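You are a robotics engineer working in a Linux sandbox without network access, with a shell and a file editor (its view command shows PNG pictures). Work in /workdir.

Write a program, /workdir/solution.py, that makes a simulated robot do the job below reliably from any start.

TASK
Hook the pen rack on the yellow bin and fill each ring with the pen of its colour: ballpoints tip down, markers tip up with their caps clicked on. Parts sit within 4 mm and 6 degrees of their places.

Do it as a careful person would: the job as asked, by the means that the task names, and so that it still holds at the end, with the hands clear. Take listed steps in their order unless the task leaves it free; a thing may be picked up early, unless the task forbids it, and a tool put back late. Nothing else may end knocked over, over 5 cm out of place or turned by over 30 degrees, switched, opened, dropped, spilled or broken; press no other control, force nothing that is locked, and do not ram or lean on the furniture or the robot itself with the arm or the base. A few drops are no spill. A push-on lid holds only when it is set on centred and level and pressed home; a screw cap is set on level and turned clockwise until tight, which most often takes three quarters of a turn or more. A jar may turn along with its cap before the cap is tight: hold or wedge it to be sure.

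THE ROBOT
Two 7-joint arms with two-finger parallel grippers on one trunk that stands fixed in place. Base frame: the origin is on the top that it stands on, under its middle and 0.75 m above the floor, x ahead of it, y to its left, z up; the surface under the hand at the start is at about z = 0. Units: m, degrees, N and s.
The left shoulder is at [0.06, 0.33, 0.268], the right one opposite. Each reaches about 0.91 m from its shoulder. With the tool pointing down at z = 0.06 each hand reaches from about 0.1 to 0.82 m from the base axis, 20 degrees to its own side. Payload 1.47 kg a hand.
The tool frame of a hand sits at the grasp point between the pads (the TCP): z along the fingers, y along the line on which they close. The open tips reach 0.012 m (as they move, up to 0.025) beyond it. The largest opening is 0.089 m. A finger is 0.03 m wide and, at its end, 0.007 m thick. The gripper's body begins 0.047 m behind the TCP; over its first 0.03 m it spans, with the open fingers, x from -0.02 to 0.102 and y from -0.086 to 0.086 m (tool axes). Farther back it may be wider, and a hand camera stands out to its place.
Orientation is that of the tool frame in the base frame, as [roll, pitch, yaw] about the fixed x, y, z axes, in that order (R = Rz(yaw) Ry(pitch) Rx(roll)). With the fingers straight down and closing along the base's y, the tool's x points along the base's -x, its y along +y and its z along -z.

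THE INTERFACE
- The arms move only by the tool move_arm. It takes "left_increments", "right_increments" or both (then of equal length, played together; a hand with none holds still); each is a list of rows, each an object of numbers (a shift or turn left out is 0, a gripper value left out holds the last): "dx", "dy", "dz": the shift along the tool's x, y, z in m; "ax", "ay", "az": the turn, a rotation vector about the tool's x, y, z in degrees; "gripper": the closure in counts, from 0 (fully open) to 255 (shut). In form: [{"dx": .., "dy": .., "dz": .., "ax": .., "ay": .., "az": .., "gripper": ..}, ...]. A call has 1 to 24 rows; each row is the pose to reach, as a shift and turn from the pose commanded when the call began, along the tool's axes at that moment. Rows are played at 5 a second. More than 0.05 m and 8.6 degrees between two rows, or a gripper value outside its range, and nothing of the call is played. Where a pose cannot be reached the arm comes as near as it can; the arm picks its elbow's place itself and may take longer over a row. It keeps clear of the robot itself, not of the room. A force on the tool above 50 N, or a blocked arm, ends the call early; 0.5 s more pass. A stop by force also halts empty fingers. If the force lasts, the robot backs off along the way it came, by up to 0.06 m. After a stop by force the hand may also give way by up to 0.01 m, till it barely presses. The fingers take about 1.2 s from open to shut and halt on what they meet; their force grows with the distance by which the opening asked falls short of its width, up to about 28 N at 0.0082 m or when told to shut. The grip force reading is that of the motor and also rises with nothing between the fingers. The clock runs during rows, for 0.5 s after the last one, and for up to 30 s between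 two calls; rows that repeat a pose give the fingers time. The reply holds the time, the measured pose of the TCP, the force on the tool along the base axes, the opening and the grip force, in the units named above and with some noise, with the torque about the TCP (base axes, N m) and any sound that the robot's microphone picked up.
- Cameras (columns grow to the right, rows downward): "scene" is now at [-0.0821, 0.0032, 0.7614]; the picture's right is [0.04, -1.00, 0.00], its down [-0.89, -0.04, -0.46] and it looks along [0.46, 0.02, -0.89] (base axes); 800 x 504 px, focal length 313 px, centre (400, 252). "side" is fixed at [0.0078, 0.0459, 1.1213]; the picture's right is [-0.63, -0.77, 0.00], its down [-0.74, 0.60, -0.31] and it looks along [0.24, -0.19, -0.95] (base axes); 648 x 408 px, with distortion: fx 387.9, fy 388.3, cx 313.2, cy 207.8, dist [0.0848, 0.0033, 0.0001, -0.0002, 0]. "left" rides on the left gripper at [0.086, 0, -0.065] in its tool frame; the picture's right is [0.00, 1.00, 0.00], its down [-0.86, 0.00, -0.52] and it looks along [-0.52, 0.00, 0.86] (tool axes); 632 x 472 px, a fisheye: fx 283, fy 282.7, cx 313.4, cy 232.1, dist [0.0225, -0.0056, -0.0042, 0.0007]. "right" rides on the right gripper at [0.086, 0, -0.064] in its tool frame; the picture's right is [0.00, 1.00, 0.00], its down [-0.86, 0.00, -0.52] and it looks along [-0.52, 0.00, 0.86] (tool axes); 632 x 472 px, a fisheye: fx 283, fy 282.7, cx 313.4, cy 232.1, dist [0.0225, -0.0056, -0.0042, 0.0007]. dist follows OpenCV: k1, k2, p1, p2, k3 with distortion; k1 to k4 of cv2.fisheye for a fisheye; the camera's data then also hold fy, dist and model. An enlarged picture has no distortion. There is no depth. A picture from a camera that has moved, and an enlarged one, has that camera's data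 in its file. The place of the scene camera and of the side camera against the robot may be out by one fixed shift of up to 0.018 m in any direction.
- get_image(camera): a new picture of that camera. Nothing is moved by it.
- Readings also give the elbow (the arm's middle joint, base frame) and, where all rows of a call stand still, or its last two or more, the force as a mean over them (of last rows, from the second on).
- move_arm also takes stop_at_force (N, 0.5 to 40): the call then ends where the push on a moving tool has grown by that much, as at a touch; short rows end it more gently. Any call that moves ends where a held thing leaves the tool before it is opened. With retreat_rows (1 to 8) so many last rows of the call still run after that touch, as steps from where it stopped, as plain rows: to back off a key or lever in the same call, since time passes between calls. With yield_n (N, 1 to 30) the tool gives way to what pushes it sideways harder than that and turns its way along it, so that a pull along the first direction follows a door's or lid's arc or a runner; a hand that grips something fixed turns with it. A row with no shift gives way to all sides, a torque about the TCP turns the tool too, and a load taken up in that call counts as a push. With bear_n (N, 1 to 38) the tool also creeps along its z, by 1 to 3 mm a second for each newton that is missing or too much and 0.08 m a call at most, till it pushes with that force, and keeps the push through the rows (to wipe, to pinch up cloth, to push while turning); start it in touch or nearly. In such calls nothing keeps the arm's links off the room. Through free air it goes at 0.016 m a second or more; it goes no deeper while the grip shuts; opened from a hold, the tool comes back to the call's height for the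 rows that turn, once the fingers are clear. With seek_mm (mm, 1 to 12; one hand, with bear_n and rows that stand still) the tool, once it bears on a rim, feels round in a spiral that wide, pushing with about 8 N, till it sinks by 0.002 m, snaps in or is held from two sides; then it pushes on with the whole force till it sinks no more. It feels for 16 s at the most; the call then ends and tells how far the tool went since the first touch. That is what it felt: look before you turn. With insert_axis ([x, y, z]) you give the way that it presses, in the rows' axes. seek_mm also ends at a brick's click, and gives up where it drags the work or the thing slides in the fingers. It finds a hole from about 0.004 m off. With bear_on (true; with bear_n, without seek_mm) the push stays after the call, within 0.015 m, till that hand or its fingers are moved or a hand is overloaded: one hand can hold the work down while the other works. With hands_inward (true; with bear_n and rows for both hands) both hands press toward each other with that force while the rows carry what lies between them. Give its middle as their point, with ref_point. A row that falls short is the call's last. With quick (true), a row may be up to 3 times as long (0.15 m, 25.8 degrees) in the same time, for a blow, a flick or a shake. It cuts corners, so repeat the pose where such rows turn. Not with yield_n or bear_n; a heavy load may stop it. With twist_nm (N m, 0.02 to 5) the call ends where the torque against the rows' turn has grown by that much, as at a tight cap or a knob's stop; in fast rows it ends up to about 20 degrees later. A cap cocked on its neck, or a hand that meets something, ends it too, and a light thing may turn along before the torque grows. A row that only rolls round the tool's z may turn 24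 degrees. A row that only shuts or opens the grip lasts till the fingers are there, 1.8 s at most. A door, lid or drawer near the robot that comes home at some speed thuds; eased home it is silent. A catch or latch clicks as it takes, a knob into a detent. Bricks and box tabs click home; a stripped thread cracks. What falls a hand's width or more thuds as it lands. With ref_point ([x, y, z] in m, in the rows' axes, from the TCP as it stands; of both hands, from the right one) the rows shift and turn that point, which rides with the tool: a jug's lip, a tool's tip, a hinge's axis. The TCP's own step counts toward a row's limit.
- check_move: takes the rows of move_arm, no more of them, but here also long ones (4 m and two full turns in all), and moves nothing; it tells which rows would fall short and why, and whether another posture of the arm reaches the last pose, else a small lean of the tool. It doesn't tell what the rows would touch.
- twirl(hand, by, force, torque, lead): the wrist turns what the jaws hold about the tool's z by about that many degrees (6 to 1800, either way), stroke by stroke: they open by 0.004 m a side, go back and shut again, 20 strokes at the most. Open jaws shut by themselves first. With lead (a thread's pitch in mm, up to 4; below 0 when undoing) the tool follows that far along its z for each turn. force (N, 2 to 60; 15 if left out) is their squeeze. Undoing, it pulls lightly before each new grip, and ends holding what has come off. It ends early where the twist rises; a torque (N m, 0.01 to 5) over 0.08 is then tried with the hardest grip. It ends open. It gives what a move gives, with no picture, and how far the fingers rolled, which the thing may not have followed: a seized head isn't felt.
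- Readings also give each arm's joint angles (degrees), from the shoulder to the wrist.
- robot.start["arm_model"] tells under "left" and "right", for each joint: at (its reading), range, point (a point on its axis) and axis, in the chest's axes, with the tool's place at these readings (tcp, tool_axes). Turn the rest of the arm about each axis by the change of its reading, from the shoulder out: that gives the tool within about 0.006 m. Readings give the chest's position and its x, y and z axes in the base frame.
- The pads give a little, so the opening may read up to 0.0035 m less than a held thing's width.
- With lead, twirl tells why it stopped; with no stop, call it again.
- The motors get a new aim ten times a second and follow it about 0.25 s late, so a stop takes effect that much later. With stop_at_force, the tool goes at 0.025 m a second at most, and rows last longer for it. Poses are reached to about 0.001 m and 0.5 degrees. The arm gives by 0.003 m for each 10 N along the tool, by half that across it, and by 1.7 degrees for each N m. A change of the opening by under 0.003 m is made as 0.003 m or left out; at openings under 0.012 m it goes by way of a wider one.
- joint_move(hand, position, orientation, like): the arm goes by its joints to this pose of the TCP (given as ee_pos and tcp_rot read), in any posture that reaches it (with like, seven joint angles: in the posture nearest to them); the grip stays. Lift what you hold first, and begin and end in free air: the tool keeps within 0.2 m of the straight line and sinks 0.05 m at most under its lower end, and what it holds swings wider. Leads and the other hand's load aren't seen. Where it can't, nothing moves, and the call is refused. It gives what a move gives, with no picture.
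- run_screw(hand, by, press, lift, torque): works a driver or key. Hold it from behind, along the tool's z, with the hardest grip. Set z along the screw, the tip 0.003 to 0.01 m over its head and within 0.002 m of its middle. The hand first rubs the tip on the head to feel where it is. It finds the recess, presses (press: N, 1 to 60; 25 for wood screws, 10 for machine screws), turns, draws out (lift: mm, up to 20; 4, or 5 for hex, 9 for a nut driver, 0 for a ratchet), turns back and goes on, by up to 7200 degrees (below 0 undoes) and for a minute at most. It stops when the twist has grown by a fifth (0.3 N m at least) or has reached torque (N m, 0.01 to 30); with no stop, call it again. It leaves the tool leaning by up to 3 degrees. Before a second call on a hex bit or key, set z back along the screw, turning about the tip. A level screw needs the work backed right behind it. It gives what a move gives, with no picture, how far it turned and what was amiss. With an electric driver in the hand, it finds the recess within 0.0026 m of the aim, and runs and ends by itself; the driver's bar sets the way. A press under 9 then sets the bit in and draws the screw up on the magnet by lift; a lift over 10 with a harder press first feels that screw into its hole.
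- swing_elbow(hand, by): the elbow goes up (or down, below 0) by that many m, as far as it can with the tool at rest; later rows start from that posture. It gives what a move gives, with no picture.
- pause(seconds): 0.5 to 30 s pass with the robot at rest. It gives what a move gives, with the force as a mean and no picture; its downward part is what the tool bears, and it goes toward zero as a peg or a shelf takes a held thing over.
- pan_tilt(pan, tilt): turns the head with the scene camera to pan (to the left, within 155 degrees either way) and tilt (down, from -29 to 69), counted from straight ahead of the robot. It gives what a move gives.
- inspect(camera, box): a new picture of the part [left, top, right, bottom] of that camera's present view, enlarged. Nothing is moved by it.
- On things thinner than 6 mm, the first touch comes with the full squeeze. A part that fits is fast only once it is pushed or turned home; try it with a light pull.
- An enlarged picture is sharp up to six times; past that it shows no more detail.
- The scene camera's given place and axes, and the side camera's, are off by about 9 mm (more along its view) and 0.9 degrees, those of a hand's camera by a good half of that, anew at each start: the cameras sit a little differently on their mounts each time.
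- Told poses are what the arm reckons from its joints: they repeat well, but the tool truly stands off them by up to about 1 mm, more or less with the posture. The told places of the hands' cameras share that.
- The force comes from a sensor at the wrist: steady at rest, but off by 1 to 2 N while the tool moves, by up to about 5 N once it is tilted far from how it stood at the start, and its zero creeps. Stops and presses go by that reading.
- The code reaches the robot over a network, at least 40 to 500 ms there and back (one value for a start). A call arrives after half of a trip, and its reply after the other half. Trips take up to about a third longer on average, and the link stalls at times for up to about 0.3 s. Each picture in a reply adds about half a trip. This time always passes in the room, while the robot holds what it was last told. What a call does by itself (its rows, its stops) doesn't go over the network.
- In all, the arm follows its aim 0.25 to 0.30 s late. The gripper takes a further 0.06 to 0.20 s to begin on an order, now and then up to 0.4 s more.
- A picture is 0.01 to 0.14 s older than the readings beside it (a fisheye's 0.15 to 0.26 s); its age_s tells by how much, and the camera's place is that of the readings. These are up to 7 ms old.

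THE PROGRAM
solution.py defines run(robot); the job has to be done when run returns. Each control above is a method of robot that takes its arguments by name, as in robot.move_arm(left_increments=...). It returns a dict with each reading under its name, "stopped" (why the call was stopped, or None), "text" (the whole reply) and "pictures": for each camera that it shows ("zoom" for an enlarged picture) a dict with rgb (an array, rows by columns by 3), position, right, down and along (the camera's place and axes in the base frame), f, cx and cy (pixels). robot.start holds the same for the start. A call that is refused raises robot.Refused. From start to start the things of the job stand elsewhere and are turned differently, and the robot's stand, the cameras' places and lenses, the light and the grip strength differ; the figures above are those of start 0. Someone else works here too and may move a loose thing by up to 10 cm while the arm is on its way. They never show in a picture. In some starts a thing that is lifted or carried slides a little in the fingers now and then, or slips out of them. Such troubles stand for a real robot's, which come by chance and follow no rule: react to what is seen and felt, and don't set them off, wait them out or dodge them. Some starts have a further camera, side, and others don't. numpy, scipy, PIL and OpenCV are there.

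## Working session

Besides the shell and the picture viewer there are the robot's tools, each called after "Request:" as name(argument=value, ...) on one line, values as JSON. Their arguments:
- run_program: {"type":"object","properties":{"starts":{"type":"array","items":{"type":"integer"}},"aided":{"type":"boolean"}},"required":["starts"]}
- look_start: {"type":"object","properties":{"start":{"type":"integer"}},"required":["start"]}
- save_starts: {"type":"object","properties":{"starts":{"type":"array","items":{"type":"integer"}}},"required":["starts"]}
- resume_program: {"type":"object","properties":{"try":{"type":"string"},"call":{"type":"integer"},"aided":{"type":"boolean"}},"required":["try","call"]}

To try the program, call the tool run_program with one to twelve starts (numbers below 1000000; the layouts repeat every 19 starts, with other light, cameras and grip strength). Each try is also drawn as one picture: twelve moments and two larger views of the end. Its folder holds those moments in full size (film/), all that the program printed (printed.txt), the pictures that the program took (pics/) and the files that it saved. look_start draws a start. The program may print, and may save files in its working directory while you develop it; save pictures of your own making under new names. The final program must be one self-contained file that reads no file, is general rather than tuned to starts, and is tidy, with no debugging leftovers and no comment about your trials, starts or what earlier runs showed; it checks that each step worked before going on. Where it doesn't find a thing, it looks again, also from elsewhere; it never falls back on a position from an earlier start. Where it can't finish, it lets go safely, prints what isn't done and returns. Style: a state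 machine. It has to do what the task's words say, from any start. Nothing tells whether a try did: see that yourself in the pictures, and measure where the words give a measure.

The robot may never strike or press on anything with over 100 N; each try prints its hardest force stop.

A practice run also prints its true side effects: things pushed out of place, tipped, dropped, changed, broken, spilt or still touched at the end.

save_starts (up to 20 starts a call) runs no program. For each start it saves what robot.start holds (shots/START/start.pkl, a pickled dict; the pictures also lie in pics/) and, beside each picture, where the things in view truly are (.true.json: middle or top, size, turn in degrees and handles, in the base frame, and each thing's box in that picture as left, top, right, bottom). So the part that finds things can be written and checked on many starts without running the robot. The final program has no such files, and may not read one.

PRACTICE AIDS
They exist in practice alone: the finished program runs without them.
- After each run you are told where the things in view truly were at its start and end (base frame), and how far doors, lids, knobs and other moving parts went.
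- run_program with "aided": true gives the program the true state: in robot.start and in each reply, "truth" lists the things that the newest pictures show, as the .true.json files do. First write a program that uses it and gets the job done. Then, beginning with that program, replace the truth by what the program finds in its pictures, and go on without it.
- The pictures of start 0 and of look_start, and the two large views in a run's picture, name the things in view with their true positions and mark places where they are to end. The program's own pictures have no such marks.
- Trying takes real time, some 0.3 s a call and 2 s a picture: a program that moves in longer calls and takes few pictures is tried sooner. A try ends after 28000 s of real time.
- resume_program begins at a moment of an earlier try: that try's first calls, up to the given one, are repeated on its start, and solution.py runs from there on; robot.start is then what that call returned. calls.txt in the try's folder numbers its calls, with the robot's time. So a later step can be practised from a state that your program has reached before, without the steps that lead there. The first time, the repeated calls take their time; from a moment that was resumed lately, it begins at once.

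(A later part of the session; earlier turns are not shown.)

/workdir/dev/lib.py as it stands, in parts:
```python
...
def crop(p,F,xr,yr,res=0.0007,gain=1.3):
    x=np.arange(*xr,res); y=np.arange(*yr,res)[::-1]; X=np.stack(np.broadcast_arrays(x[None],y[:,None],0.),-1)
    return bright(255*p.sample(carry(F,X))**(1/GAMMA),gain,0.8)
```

Request:
run_program(starts=[384,385,386,387,388,389,390])

```text
start 384: the program ran to its end; ended at 628 s after 439 calls; force stops 0; side effects: none; picture: runs/046_start384/film.png
truly, at the start (base frame, m): pen rack middle [0.448, 0.149, 0.038], turned 117.0 degrees; permanent marker middle [0.242, 0.104, 0.009], turned 17.0 degrees; chart marker middle [0.27, -0.243, 0.008], turned -175.0 degrees; chart marker middle [0.257, -0.285, 0.008], turned -179.0 degrees; chart marker middle [0.204, 0.3, 0.009], turned -91.0 degrees; ballpoint pen middle [0.303, 0.232, 0.005], turned -171.0 degrees; ballpoint pen middle [0.2, -0.078, 0.005], turned -179.0 degrees; ballpoint pen middle [0.456, 0.308, 0.005], turned -87.0 degrees; ballpoint pen middle [0.241, -0.129, 0.005], turned 1.0 degrees; marker cap middle [0.474, -0.267, 0.021], turned 60.0 degrees; marker cap middle [0.488, -0.187, 0.021], turned 7.0 degrees; parts bin middle [0.381, -0.086, 0.055], turned -89.0 degrees; marker cap middle [0.258, 0.052, 0.01], turned 17.0 degrees; clear pen button middle [0.244, -0.199, 0.005], slid to -0.0 (shut 0.0, open 0.005); blue pen button middle [0.386, 0.303, 0.005], slid to -0.0 (shut 0.0, open 0.005); jack carrier middle [0.33, -0.38, 0.023], turned -90.0 degrees
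truly, at the end (base frame, m): pen rack middle [0.38, -0.017, 0.106], turned -89.0 degrees; permanent marker middle [0.327, 0.002, 0.14], turned 60.0 degrees; chart marker middle [0.362, 0.003, 0.14], turned -115.0 degrees; chart marker middle [0.398, 0.002, 0.14], turned -87.0 degrees; chart marker middle [0.432, 0.003, 0.14], turned 81.0 degrees; ballpoint pen middle [0.329, -0.056, 0.137], turned 121.0 degrees; ballpoint pen middle [0.367, -0.057, 0.137], turned 107.0 degrees; ballpoint pen middle [0.4, -0.055, 0.137], turned 107.0 degrees; ballpoint pen middle [0.434, -0.054, 0.137], turned 118.0 degrees; marker cap middle [0.362, 0.003, 0.194], turned 51.0 degrees; marker cap middle [0.398, 0.002, 0.194], turned 39.0 degrees
truly, parts that move: clear pen button slides from 0 (shut) to 5 (open) mm: -0 at the start, -0 to -0 on the way, -0 at the end; blue pen button slides from 0 (shut) to 5 (open) mm: -0 at the start, -0 to -0 on the way, -0 at the end; white pen button slides from 0 (shut) to 5 (open) mm: -0 at the start, -0 to -0 on the way, -0 at the end; cable box lid turns from 0 (shut) to 105 (open) degrees: -0 at the start, -0 to -0 on the way, -0 at the end; red pen button slides from 0 (shut) to 5 (open) mm: -0 at the start, -0 to -0 on the way, -0 at the end
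The rack is on the bin and all pens are in it.

start 385: the program ran to its end; ended at 815 s after 431 calls; force stops 0; side effects: none; picture: runs/046_start385/film.png
truly, at the start (base frame, m): pen rack middle [0.518, 0.539, 0.038], turned -84.0 degrees; permanent marker middle [0.246, 0.502, 0.009], turned 16.0 degrees; chart marker middle [0.189, 0.199, 0.008], turned 170.0 degrees; chart marker middle [0.206, 0.089, 0.008], turned 179.0 degrees; chart marker middle [0.108, 0.651, 0.009], turned -104.0 degrees; ballpoint pen middle [0.281, 0.69, 0.005], turned 154.0 degrees; ballpoint pen middle [0.211, 0.339, 0.005], turned -176.0 degrees; ballpoint pen middle [0.437, 0.697, 0.005], turned -101.0 degrees; ballpoint pen middle [0.253, 0.309, 0.005], turned -7.0 degrees; marker cap middle [0.361, 0.154, 0.021], turned -79.0 degrees; marker cap middle [0.422, 0.095, 0.021], turned 140.0 degrees; mains module middle [0.41, 0.02, 0.023], turned -90.0 degrees; jack carrier middle [0.41, -0.05, 0.023], turned -90.0 degrees; video module middle [0.41, -0.12, 0.023], turned -90.0 degrees; jack carrier middle [0.33, 0.02, 0.023], turned -90.0 degrees; fuse module middle [0.33, -0.05, 0.023], turned -90.0 degrees
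truly, at the end (base frame, m): pen rack middle [0.38, 0.383, 0.106], turned -92.0 degrees; permanent marker middle [0.329, 0.404, 0.14], turned 0.0 degrees; chart marker middle [0.363, 0.403, 0.14], turned -107.0 degrees; chart marker middle [0.398, 0.403, 0.14], turned -92.0 degrees; chart marker middle [0.433, 0.402, 0.14], turned -77.0 degrees; ballpoint pen middle [0.329, 0.347, 0.137], turned 104.0 degrees; ballpoint pen middle [0.363, 0.343, 0.137], turned 104.0 degrees; ballpoint pen middle [0.396, 0.342, 0.137], turned 88.0 degrees; ballpoint pen middle [0.435, 0.343, 0.137], turned 102.0 degrees; marker cap middle [0.363, 0.403, 0.194], turned -3.0 degrees; marker cap middle [0.398, 0.403, 0.194], turned -129.0 degrees
truly, parts that move: white pen button slides from 0 (shut) to 5 (open) mm: -0 at the start, -0 to -0 on the way, -0 at the end; cable box lid turns from 0 (shut) to 105 (open) degrees: -0 at the start, -0 to -0 on the way, -0 at the end; clear pen button slides from 0 (shut) to 5 (open) mm: -0 at the start, -0 to -0 on the way, -0 at the end; blue pen button slides from 0 (shut) to 5 (open) mm: -0 at the start, -0 to -0 on the way, -0 at the end; red pen button slides from 0 (shut) to 5 (open) mm: -0 at the start, -0 to -0 on the way, -0 at the end
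The rack is on the bin and all pens are in it.

start 386: the program ran to its end; ended at 747 s after 481 calls; force stops 0; side effects: none; picture: runs/046_start386/film.png
truly, at the start (base frame, m): pen rack middle [0.438, 0.136, 0.038], turned -80.0 degrees; permanent marker middle [0.245, 0.102, 0.009], turned 21.0 degrees; chart marker middle [0.164, -0.204, 0.008], turned 179.0 degrees; chart marker middle [0.218, -0.25, 0.008], turned 176.0 degrees; chart marker middle [0.175, 0.29, 0.009], turned -97.0 degrees; ballpoint pen middle [0.304, 0.271, 0.005], turned 169.0 degrees; ballpoint pen middle [0.188, -0.05, 0.005], turned -162.0 degrees; ballpoint pen middle [0.475, 0.301, 0.005], turned -111.0 degrees; ballpoint pen middle [0.254, -0.106, 0.005], turned -13.0 degrees; marker cap middle [0.406, -0.249, 0.021], turned 41.0 degrees; marker cap middle [0.487, -0.275, 0.021], turned 121.0 degrees; parts bin middle [0.381, -0.086, 0.055], turned -89.0 degrees; mains module middle [0.41, -0.38, 0.023], turned -90.0 degrees; cable box lid middle [0.506, -0.1, -0.001], turned to -0.0 degrees (shut 0.0, open 105.0); jack carrier middle [0.33, -0.38, 0.023], turned -90.0 degrees; clear pen button middle [0.239, -0.175, 0.005], slid to -0.0 (shut 0.0, open 0.005)
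truly, at the end (base frame, m): pen rack middle [0.379, -0.019, 0.106], turned -90.0 degrees; permanent marker middle [0.327, 0.001, 0.14], turned -149.0 degrees; chart marker middle [0.361, 0.002, 0.14], turned -107.0 degrees; chart marker middle [0.396, 0.001, 0.14], turned -86.0 degrees; chart marker middle [0.431, 0.001, 0.14], turned 84.0 degrees; ballpoint pen middle [0.327, -0.057, 0.137], turned 121.0 degrees; ballpoint pen middle [0.362, -0.057, 0.137], turned 107.0 degrees; ballpoint pen middle [0.4, -0.058, 0.137], turned 105.0 degrees; ballpoint pen middle [0.431, -0.056, 0.137], turned 133.0 degrees; marker cap middle [0.361, 0.002, 0.194], turned 46.0 degrees; marker cap middle [0.396, 0.001, 0.194], turned 115.0 degrees
truly, parts that move: cable box lid turns from 0 (shut) to 105 (open) degrees: -0 at the start, -0 to -0 on the way, -0 at the end; clear pen button slides from 0 (shut) to 5 (open) mm: -0 at the start, -0 to -0 on the way, -0 at the end; white pen button slides from 0 (shut) to 5 (open) mm: -0 at the start, -0 to -0 on the way, -0 at the end; blue pen button slides from 0 (shut) to 5 (open) mm: -0 at the start, -0 to -0 on the way, -0 at the end; red pen button slides from 0 (shut) to 5 (open) mm: -0 at the start, -0 to -0 on the way, -0 at the end
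The rack is on the bin and all pens are in it.

start 387: the program ran to its end; ended at 676 s after 445 calls; force stops 0; side effects: none; picture: runs/046_start387/film.png
truly, at the start (base frame, m): pen rack middle [0.489, 0.131, 0.038], turned -97.0 degrees; permanent marker middle [0.247, 0.105, 0.009], turned 16.0 degrees; chart marker middle [0.176, -0.222, 0.008], turned -180.0 degrees; chart marker middle [0.2, -0.274, 0.008], turned 176.0 degrees; chart marker middle [0.081, 0.206, 0.009], turned -134.0 degrees; ballpoint pen middle [0.301, 0.296, 0.005], turned -166.0 degrees; ballpoint pen middle [0.194, -0.058, 0.005], turned 175.0 degrees; ballpoint pen middle [0.465, 0.29, 0.005], turned -47.0 degrees; ballpoint pen middle [0.264, -0.092, 0.005], turned 7.0 degrees; marker cap middle [0.507, -0.342, 0.021], turned 93.0 degrees; marker cap middle [0.392, -0.254, 0.021], turned -145.0 degrees; parts bin middle [0.381, -0.086, 0.055], turned -89.0 degrees; mains module middle [0.41, -0.38, 0.023], turned -90.0 degrees; jack carrier middle [0.33, -0.38, 0.023], turned -90.0 degrees; clear pen button middle [0.274, -0.162, 0.005], slid to -0.0 (shut 0.0, open 0.005); cable box lid middle [0.506, -0.1, -0.001], turned to -0.0 degrees (shut 0.0, open 105.0)
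truly, at the end (base frame, m): pen rack middle [0.381, -0.019, 0.106], turned -90.0 degrees; permanent marker middle [0.328, 0.001, 0.14], turned -31.0 degrees; chart marker middle [0.363, 0.001, 0.14], turned 88.0 degrees; chart marker middle [0.398, 0.001, 0.14], turned 90.0 degrees; chart marker middle [0.434, 0.001, 0.14], turned 105.0 degrees; ballpoint pen middle [0.329, -0.057, 0.137], turned 106.0 degrees; ballpoint pen middle [0.365, -0.056, 0.137], turned 106.0 degrees; ballpoint pen middle [0.399, -0.056, 0.137], turned 105.0 degrees; ballpoint pen middle [0.437, -0.059, 0.137], turned 101.0 degrees; marker cap middle [0.363, 0.001, 0.194], turned -178.0 degrees; marker cap middle [0.398, 0.001, 0.194], turned -86.0 degrees
truly, parts that move: clear pen button slides from 0 (shut) to 5 (open) mm: -0 at the start, -0 to -0 on the way, -0 at the end; cable box lid turns from 0 (shut) to 105 (open) degrees: -0 at the start, -0 to -0 on the way, -0 at the end; blue pen button slides from 0 (shut) to 5 (open) mm: -0 at the start, -0 to -0 on the way, -0 at the end; white pen button slides from 0 (shut) to 5 (open) mm: -0 at the start, -0 to -0 on the way, -0 at the end; red pen button slides from 0 (shut) to 5 (open) mm: -0 at the start, -0 to -0 on the way, -0 at the end
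The rack is on the bin and all pens are in it.

start 388: the program ran to its end; ended at 659 s after 440 calls; force stops 0; side effects: none; picture: runs/046_start388/film.png
truly, at the start (base frame, m): pen rack middle [0.45, 0.544, 0.038], turned -97.0 degrees; permanent marker middle [0.239, 0.505, 0.009], turned 26.0 degrees; chart marker middle [0.203, 0.175, 0.008], turned 175.0 degrees; chart marker middle [0.277, 0.101, 0.008], turned 129.0 degrees; chart marker middle [0.133, 0.635, 0.009], turned -113.0 degrees; ballpoint pen middle [0.277, 0.667, 0.005], turned 164.0 degrees; ballpoint pen middle [0.191, 0.301, 0.005], turned 165.0 degrees; ballpoint pen middle [0.404, 0.672, 0.005], turned -112.0 degrees; ballpoint pen middle [0.267, 0.337, 0.005], turned 5.0 degrees; marker cap middle [0.311, 0.152, 0.021], turned -150.0 degrees; marker cap middle [0.4, 0.12, 0.021], turned -176.0 degrees; mains module middle [0.41, 0.02, 0.023], turned -90.0 degrees; jack carrier middle [0.41, -0.05, 0.023], turned -90.0 degrees; video module middle [0.41, -0.12, 0.023], turned -90.0 degrees; jack carrier middle [0.33, 0.02, 0.023], turned -90.0 degrees; fuse module middle [0.33, -0.05, 0.023], turned -90.0 degrees
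truly, at the end (base frame, m): pen rack middle [0.419, 0.381, 0.106], turned -90.0 degrees; permanent marker middle [0.366, 0.402, 0.14], turned 41.0 degrees; chart marker middle [0.401, 0.401, 0.14], turned 105.0 degrees; chart marker middle [0.436, 0.401, 0.14], turned 90.0 degrees; chart marker middle [0.471, 0.4, 0.14], turned -76.0 degrees; ballpoint pen middle [0.369, 0.342, 0.137], turned 107.0 degrees; ballpoint pen middle [0.405, 0.34, 0.137], turned 90.0 degrees; ballpoint pen middle [0.438, 0.342, 0.137], turned 90.0 degrees; ballpoint pen middle [0.473, 0.338, 0.137], turned 70.0 degrees; marker cap middle [0.401, 0.401, 0.194], turned -68.0 degrees; marker cap middle [0.436, 0.401, 0.194], turned -132.0 degrees
truly, parts that move: cable box lid turns from 0 (shut) to 105 (open) degrees: -0 at the start, -0 to -0 on the way, -0 at the end; clear pen button slides from 0 (shut) to 5 (open) mm: -0 at the start, -0 to -0 on the way, -0 at the end; white pen button slides from 0 (shut) to 5 (open) mm: -0 at the start, -0 to -0 on the way, -0 at the end; blue pen button slides from 0 (shut) to 5 (open) mm: -0 at the start, -0 to -0 on the way, -0 at the end; red pen button slides from 0 (shut) to 5 (open) mm: -0 at the start, -0 to -0 on the way, -0 at the end
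The rack is on the bin and all pens are in it.

start 389: the program ran to its end; ended at 815 s after 514 calls; force stops 0; side effects: none; picture: runs/046_start389/film.png
truly, at the start (base frame, m): pen rack middle [0.435, 0.176, 0.038], turned -91.0 degrees; permanent marker middle [0.239, 0.145, 0.009], turned 10.0 degrees; chart marker middle [0.206, -0.205, 0.008], turned 179.0 degrees; chart marker middle [0.249, -0.256, 0.008], turned -179.0 degrees; chart marker middle [0.18, 0.34, 0.009], turned -100.0 degrees; ballpoint pen middle [0.282, 0.244, 0.005], turned -178.0 degrees; ballpoint pen middle [0.178, -0.006, 0.005], turned 165.0 degrees; ballpoint pen middle [0.494, 0.332, 0.005], turned -96.0 degrees; ballpoint pen middle [0.261, -0.089, 0.005], turned 10.0 degrees; marker cap middle [0.5, 0.026, 0.021], turned 41.0 degrees; marker cap middle [0.41, -0.241, 0.021], turned -41.0 degrees; parts bin middle [0.381, -0.036, 0.055], turned -89.0 degrees; mains module middle [0.41, -0.33, 0.023], turned -90.0 degrees; jack carrier middle [0.33, -0.33, 0.023], turned -90.0 degrees; clear pen button middle [0.275, -0.158, 0.005], slid to -0.0 (shut 0.0, open 0.005); blue pen button middle [0.424, 0.339, 0.005], slid to -0.0 (shut 0.0, open 0.005)
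truly, at the end (base frame, m): pen rack middle [0.421, 0.035, 0.106], turned -90.0 degrees; permanent marker middle [0.368, 0.056, 0.14], turned -150.0 degrees; chart marker middle [0.403, 0.056, 0.14], turned -120.0 degrees; chart marker middle [0.438, 0.055, 0.14], turned -91.0 degrees; chart marker middle [0.474, 0.055, 0.14], turned -105.0 degrees; ballpoint pen middle [0.37, -0.006, 0.137], turned 119.0 degrees; ballpoint pen middle [0.404, -0.007, 0.137], turned 104.0 degrees; ballpoint pen middle [0.44, -0.008, 0.137], turned 89.0 degrees; ballpoint pen middle [0.473, -0.003, 0.137], turned 133.0 degrees; marker cap middle [0.403, 0.056, 0.194], turned 54.0 degrees; marker cap middle [0.438, 0.055, 0.194], turned -24.0 degrees
truly, parts that move: clear pen button slides from 0 (shut) to 5 (open) mm: -0 at the start, -0 to -0 on the way, -0 at the end; blue pen button slides from 0 (shut) to 5 (open) mm: -0 at the start, -0 to -0 on the way, -0 at the end; red pen button slides from 0 (shut) to 5 (open) mm: -0 at the start, -0 to -0 on the way, -0 at the end; cable box lid turns from 0 (shut) to 105 (open) degrees: -0 at the start, -0 to -0 on the way, -0 at the end; white pen button slides from 0 (shut) to 5 (open) mm: -0 at the start, -0 to -0 on the way, -0 at the end
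The rack is on the bin and all pens are in it.

start 390: the program ran to its end; ended at 777 s after 450 calls; force stops 0; side effects: none; picture: runs/046_start390/film.png
truly, at the start (base frame, m): pen rack middle [0.384, 0.102, 0.038], turned 105.0 degrees; permanent marker middle [0.184, 0.052, 0.009], turned 19.0 degrees; chart marker middle [0.218, -0.295, 0.008], turned -173.0 degrees; chart marker middle [0.211, -0.345, 0.008], turned 177.0 degrees; chart marker middle [0.068, 0.194, 0.009], turned -132.0 degrees; ballpoint pen middle [0.228, 0.202, 0.005], turned 168.0 degrees; ballpoint pen middle [0.14, -0.194, 0.005], turned 168.0 degrees; ballpoint pen middle [0.358, 0.25, 0.005], turned -64.0 degrees; ballpoint pen middle [0.21, -0.131, 0.005], turned 12.0 degrees; marker cap middle [0.43, -0.324, 0.021], turned -180.0 degrees; marker cap middle [0.337, -0.286, 0.021], turned 93.0 degrees; parts bin middle [0.331, -0.136, 0.055], turned -89.0 degrees; cable box lid middle [0.456, -0.15, -0.001], turned to -0.0 degrees (shut 0.0, open 105.0); mains module middle [0.36, -0.43, 0.023], turned -90.0 degrees; jack carrier middle [0.28, -0.43, 0.023], turned -90.0 degrees; jack carrier middle [0.36, -0.5, 0.023], turned -90.0 degrees
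truly, at the end (base frame, m): pen rack middle [0.331, -0.068, 0.106], turned -89.0 degrees; permanent marker middle [0.278, -0.048, 0.14], turned -44.0 degrees; chart marker middle [0.313, -0.048, 0.14], turned 106.0 degrees; chart marker middle [0.347, -0.047, 0.14], turned 92.0 degrees; chart marker middle [0.384, -0.047, 0.14], turned 108.0 degrees; ballpoint pen middle [0.278, -0.107, 0.137], turned 119.0 degrees; ballpoint pen middle [0.318, -0.107, 0.137], turned 105.0 degrees; ballpoint pen middle [0.35, -0.106, 0.137], turned 106.0 degrees; ballpoint pen middle [0.382, -0.104, 0.137], turned -121.0 degrees; marker cap middle [0.313, -0.049, 0.194], turned -116.0 degrees; marker cap middle [0.347, -0.048, 0.194], turned -31.0 degrees
truly, parts that move: cable box lid turns from 0 (shut) to 105 (open) degrees: -0 at the start, -0 to -0 on the way, -0 at the end; clear pen button slides from 0 (shut) to 5 (open) mm: -0 at the start, -0 to -0 on the way, -0 at the end; white pen button slides from 0 (shut) to 5 (open) mm: -0 at the start, -0 to -0 on the way, -0 at the end; blue pen button slides from 0 (shut) to 5 (open) mm: -0 at the start, -0 to -0 on the way, -0 at the end; red pen button slides from 0 (shut) to 5 (open) mm: -0 at the start, -0 to -0 on the way, -0 at the end
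The rack is on the bin and all pens are in it.
```

View /workdir/runs/046_start388/film.png

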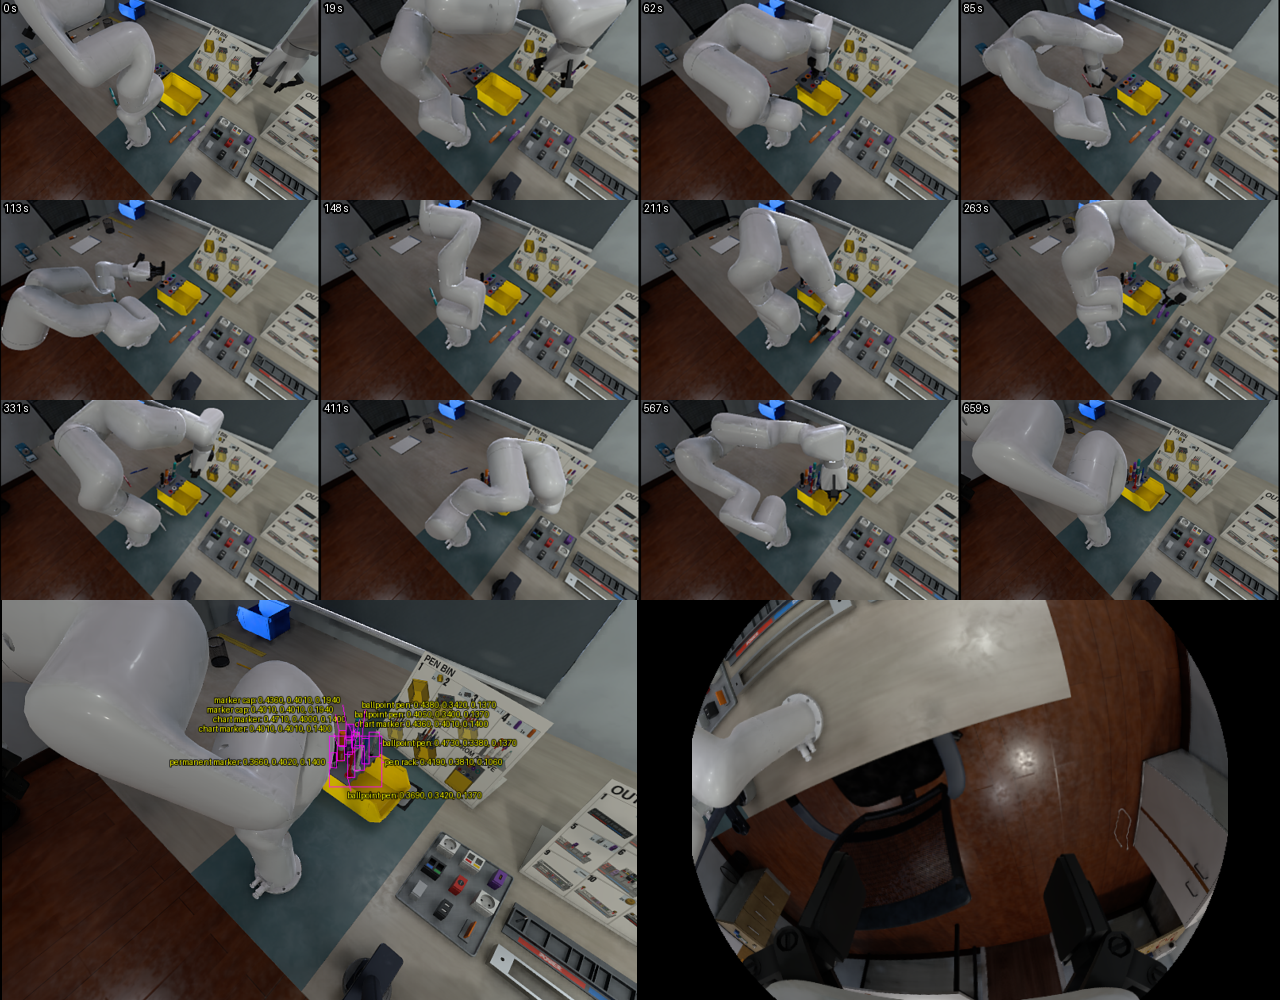

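View /workdir/runs/046_start389/film.png

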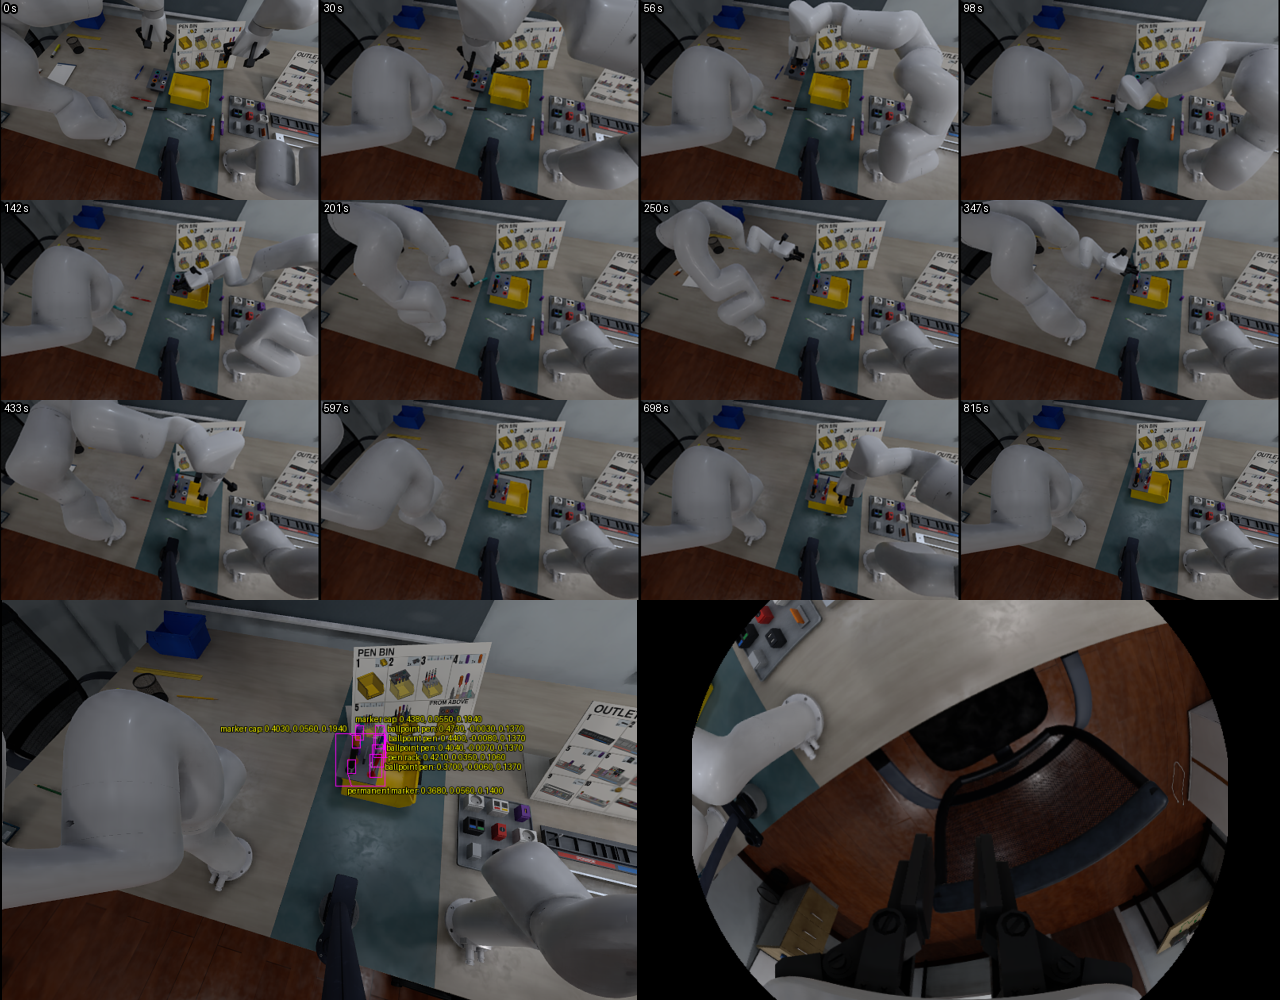

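```bash
cd /workdir; grep -n -i "slide\|shove\|nudge\|shift_bin\|move_bin" solution.py | head -40; for s in 384 385 386 387 388 389 390; do echo == $s; cat runs/046_start$s/printed.txt; done; head -c 1500 runs/046_start389/calls.txt
```

```text
1209:MOST_NUDGE = 0.038
1210:SLIDES = (0.0005, 0.0025, 0.006)
1230:        self.nudged = np.zeros(3)  # how far the bin has been slid
1332:        """Measure how the thing lies in the fingers, allowing for a larger slide only where that fits better.
1337:        fits = [fit([picture], self.thing.outline, guess, (slide, 0.0005, slide, 0.4, 1200 * slide, 0.4), 3 * slide, pads) for slide in SLIDES]
1398:    def check_slide(self, picture):
1469:    def nudge_needed(self):
1474:        shift = MOST_NUDGE * away - self.nudged
1651:            if self.nudge_needed() is None:
1653:            return self.nudge
1656:    def nudge(self):
1657:        """There is no room for the hand between the thing and the bin: take the bin by a wall and slide it a little."""
1658:        body, shift = self.body, self.nudge_needed()
1671:        self.nudged, self.bin, self.rack = self.nudged + shift, shifted(self.bin, shift), shifted(self.rack, shift)
1830:        self.check_slide(picture)
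== 384
The rack is on the bin and all pens are in it.
== 385
The rack is on the bin and all pens are in it.
== 386
The rack is on the bin and all pens are in it.
== 387
The rack is on the bin and all pens are in it.
== 388
The rack is on the bin and all pens are in it.
== 389
The rack is on the bin and all pens are in it.
== 390
The rack is on the bin and all pens are in it.
1 1.6 s joint_move
2 3.9 s joint_move
3 5.3 s joint_move
4 7.0 s joint_move
5 8.5 s joint_move
6 9.9 s joint_move
7 12.0 s joint_move
8 13.5 s joint_move
9 13.6 s get_image
10 16.2 s joint_move
11 17.4 s joint_move
12 18.7 s joint_move
13 20.1 s joint_move
14 21.2 s pause
15 21.3 s get_image
16 23.6 s joint_move
17 24.7 s pause
18 24.8 s get_image
19 26.3 s joint_move
20 27.5 s pause
21 27.6 s get_image
22 29.3 s joint_move
23 30.4 s pause
24 30.5 s get_image
25 37.8 s joint_move
26 39.8 s joint_move
27 40.9 s pause
28 41.0 s get_image
29 44.5 s joint_move
30 45.6 s pause
31 45.7 s get_image
32 47.4 s pause
33 47.5 s inspect
34 49.9 s move_arm
35 53.0 s move_arm
36 54.4 s move_arm
37 56.5 s move_arm
38 58.7 s joint_move
39 60.1 s joint_move
40 61.2 s pause
41 61.4 s get_image
42 64.0 s move_arm
43 65.1 s move_arm
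44 67.7 s move_arm
45 69.5 s move_arm
46 70.6 s move_arm
47 72.7 s move_arm
48 73.5 s move_arm
49 75.1 s move_arm
50 76.4 s move_arm
51 77.6 s move_arm
52 78.7 s pause
53 78.8 s get_image
54 86.2 s joint_move
55 87.3 s pause
56 87.4 s get_image
57 89.1 s pause
58 89.2 s inspect
59 91.9 s move_arm
60 94.7 s move_arm
61 96.5 s move_arm
62 97.6 s move_arm
63 99.0 s move_arm
64 101.0 s move_arm
65 105.0 s joint_move
66 107.4 s joint_move
67 109.8 s joint_move
68 110.9 s pause
69 111.1 s inspect
70 112.6 s move_arm
71 114.6 s move_arm
72 116.4 s move_arm
73 117.6 s pause
74 117.7 s inspect
75 119.0 s move_arm
76 120.0 s move_arm
77 121.4 s move_arm
78 142.1 s move_arm
79 
```

```bash
cd /workdir; python3 - <<'E'
from PIL import Image
a=Image.open('runs/046_start389/film.png').crop((300,690,460,830)).resize((640,560),Image.LANCZOS)
b=Image.open('runs/046_start388/film.png').crop((290,690,450,830)).resize((640,560),Image.LANCZOS)
c=Image.new('RGB',(1280,560));c.paste(a,(0,0));c.paste(b,(640,0));c.save('/tmp/end_marks.png')
E
for s in $(seq 372 383); do echo "$s: $(cat runs/045_start$s/printed.txt | tr '\n' '|')"; done; sed -n 1465,1480p solution.py; sed -n 1640,1680p solution.py; md5sum solution.py runs/046_start390/solution.py runs/045_start372/solution.py
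```

```text
372: The rack is on the bin and all pens are in it.|
373: The rack is on the bin and all pens are in it.|
374: The rack is on the bin and all pens are in it.|
375: The rack is on the bin and all pens are in it.|
376: The rack is on the bin and all pens are in it.|
377: The rack is on the bin and all pens are in it.|
378: The rack is on the bin and all pens are in it.|
379: orange: it has slid in the fingers|The rack is on the bin and all pens are in it.|
380: The rack is on the bin and all pens are in it.|
381: The rack is on the bin and all pens are in it.|
382: The rack is on the bin and all pens are in it.|
383: The rack is on the bin and all pens are in it.|
            if any(self.failures[plan.hand, plan.choice[1].kind] < 2 for plan in transfers):
                break
        return sorted(transfers, key=lambda plan: plan.cost)

    def nudge_needed(self):
        """The shift that takes the bin away from a thing close beside it, if there is any leeway left for that."""
        x, y, _ = carry(inverse(self.bin) @ self.rest, self.thing.middle)
        beyond = np.abs([x, y]) - Bin.half
        away = -np.sign((x, y)[beyond.argmax()]) * self.bin[:3, beyond.argmax()]
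        shift = MOST_NUDGE * away - self.nudged
        return shift if -0.01 < beyond.max() < 0.07 and shift @ away > 0.01 and self.setbacks < MOST_SETBACKS else None

    def resume(self):
        """The state that goes on from where the present thing is."""
        return self.bring if self.held is not None else self.review if self.thing.name in self.placed else self.find


    def peer(self):
        """No hand can get at the sighting: see from above whether it is the thing, and if so whether the bin is in its way."""
        try:
            picture = self.look_down_on(self.table.middle(self.thing.name, self.sighting), 0.2)
        except Trouble:
            self.table.doubt(self.thing.name, self.sighting, 0.2)
            raise
        if not picture:
            self.table.doubt(self.thing.name, self.sighting, 0.35)
        elif self.recognise(picture) and not self.transfers([self.rest]):
            if self.nudge_needed() is None:
                raise Trouble("no hand can get at it")
            return self.nudge
        return self.find

    def nudge(self):
        """There is no room for the hand between the thing and the bin: take the bin by a wall and slide it a little."""
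        body, shift = self.body, self.nudge_needed()
        self.setbacks += 1
        plans = [plan for hand in HANDS for plan in self.planner.plans(hand, wall_paths(self.bin), gripper_balls(WALL_OPENING))]
        choice = self.move(sorted(plans, key=lambda plan: plan.cost))
        if not self.see_bin(self.eyes.look(self.hand)):
            return self.relocate
        above, *_, tool = wall_paths(self.bin)[choice]
        body.go(self.hand, above, opening=WALL_OPENING)
        body.go(self.hand, tool, stride=0.008, stop_at_force=5)
        if not 0.002 < body.set_opening(self.hand, 0) < 0.016:
            raise Trouble("the bin's wall is not in the fingers")
        body.glide(self.hand, shifted(tool, shift), stride=0.004, stop_at_force=8)
        shift = (body.pose(self.hand) - tool)[:3, 3] * [1, 1, 0]
        self.nudged, self.bin, self.rack = self.nudged + shift, shifted(self.bin, shift), shifted(self.rack, shift)
        body.set_opening(self.hand, WALL_OPENING)
        body.go(self.hand, shifted(above, shift), stride=0.02)
        self.see_bin(self.eyes.look(self.hand))
        return self.find

    def examine(self):
        """Make sure that it is the thing, and settle on a grip."""
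        if not self.recognise(self.eyes.look(self.hand)):
            return self.find
3a519eae3901abe548d5fca7d7672ab2  solution.py
3a519eae3901abe548d5fca7d7672ab2  runs/046_start390/solution.py
3a519eae3901abe548d5fca7d7672ab2  runs/045_start372/solution.py
```

View /tmp/end_marks.png

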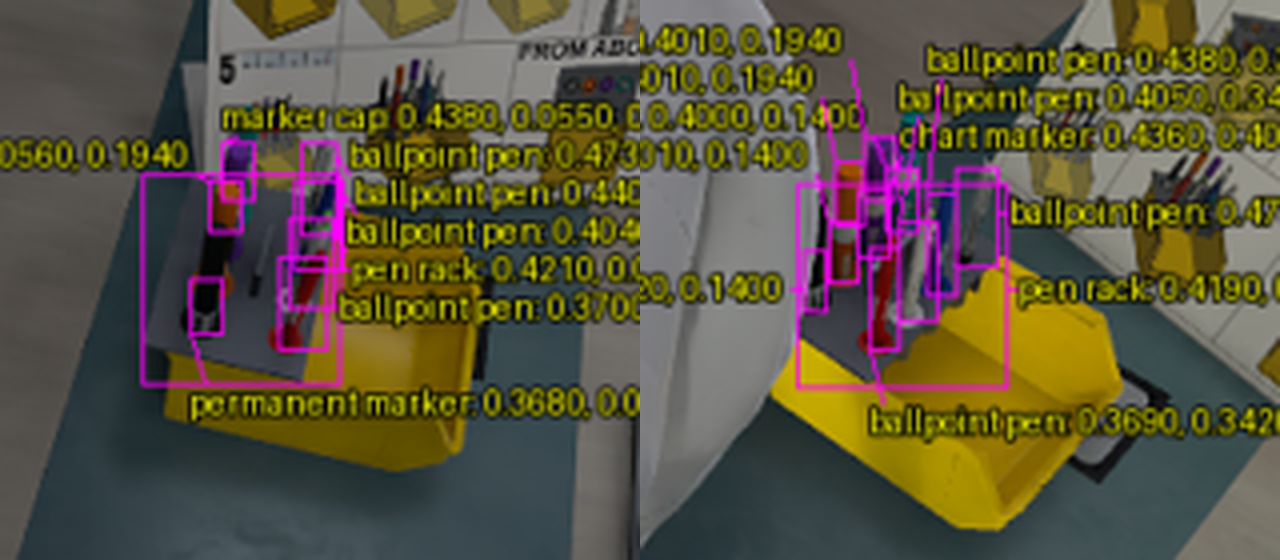

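```bash
cd /workdir; python3 - <<'E'
import glob, numpy as np, cv2
from PIL import Image, ImageDraw
runs=sorted(glob.glob('runs/045_start*'))+sorted(glob.glob('runs/046_start*'))
tiles=[]
def mask(im):
    h=cv2.cvtColor(im,cv2.COLOR_RGB2HSV)
    m=((h[...,0]>17)&(h[...,0]<35)&(h[...,1]>170)&(h[...,2]>45)).astype(np.uint8)
    m=cv2.morphologyEx(m,cv2.MORPH_OPEN,np.ones((3,3),np.uint8))
    n,l,s,c=cv2.connectedComponentsWithStats(m)
    k=1+s[1:,4].argmax()
    return (l==k).astype(np.uint8),c[k]
for r in runs:
    f=sorted(glob.glob(r+'/film/*.png'))
    a=np.array(Image.open(f[0]).convert('RGB')); b=np.array(Image.open(f[-1]).convert('RGB'))
    ma,ca=mask(a); mb,cb=mask(b)
    cs,_=cv2.findContours(ma,cv2.RETR_EXTERNAL,cv2.CHAIN_APPROX_NONE)
    o=b.copy(); cv2.drawContours(o,cs,-1,(0,255,255),1)
    x,y=int(cb[0]),int(cb[1])
    t=Image.fromarray(o).crop((x-95,y-95,x+85,y+70)).resize((270,248),Image.LANCZOS)
    ImageDraw.Draw(t).text((3,3),r[-3:],fill=(255,255,0))
    tiles.append(t)
W=Image.new('RGB',(270*5,248*4))
for i,t in enumerate(tiles): W.paste(t,(270*(i%5),248*(i//5)))
W.save('/tmp/bin_slides.png')
E
```

```text
(no output)
```

View /tmp/bin_slides.png

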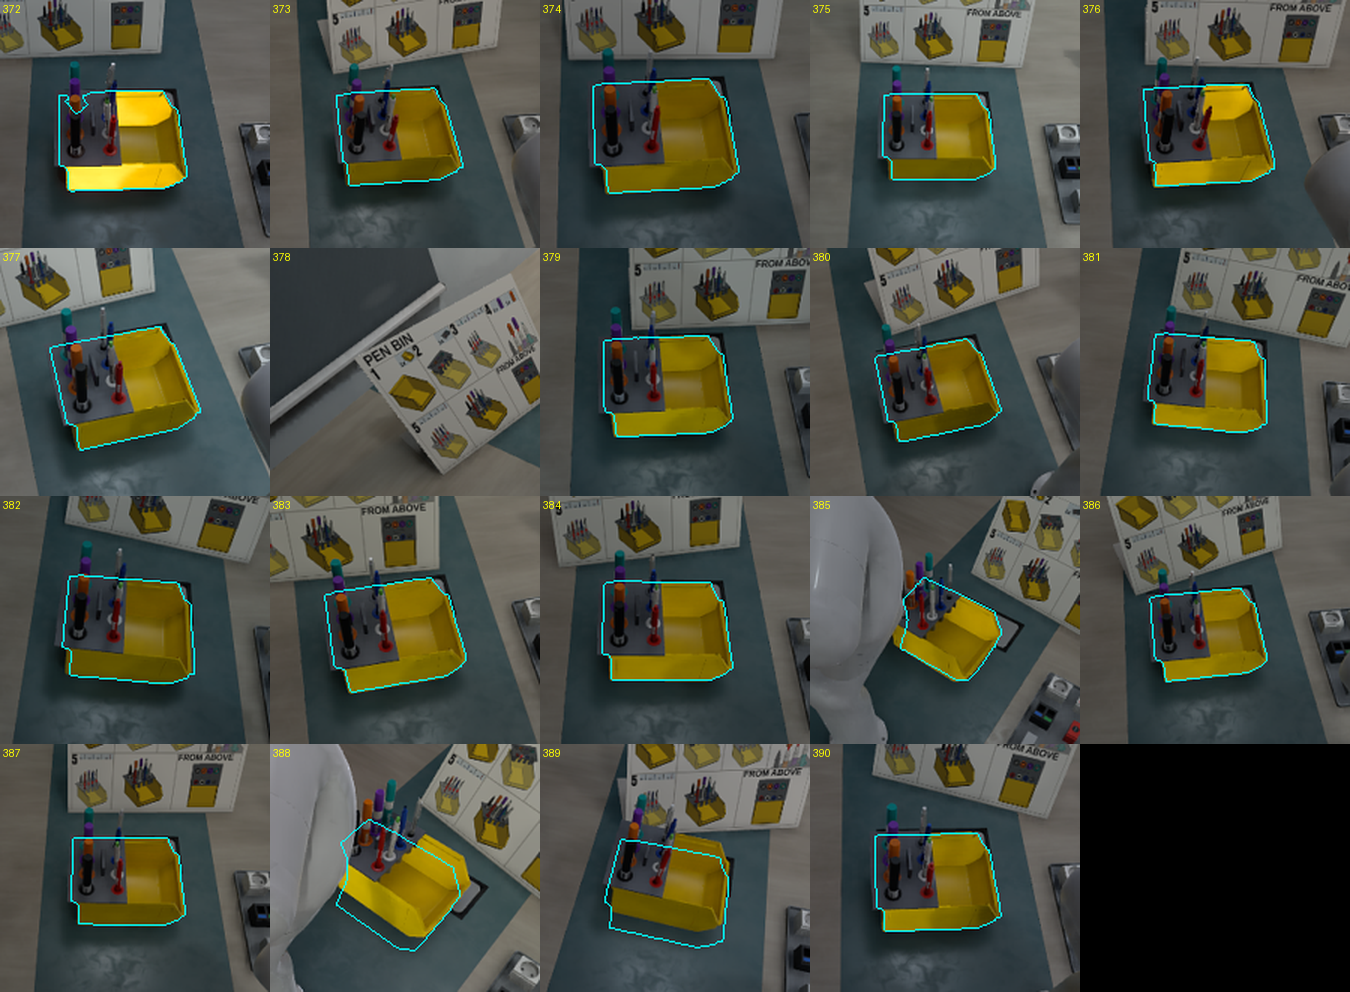

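View /workdir/runs/045_start378/film.png

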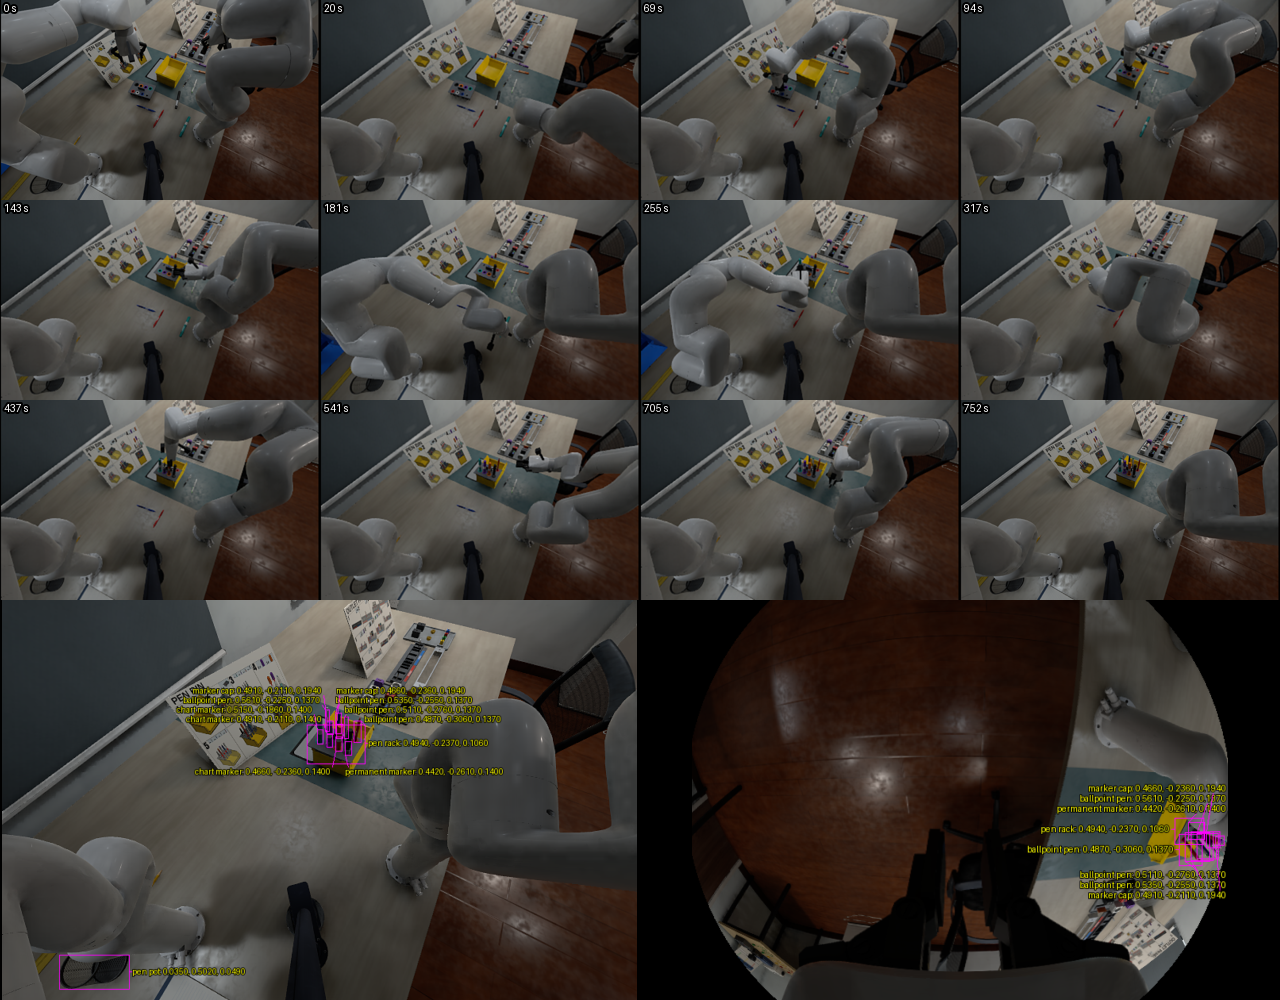

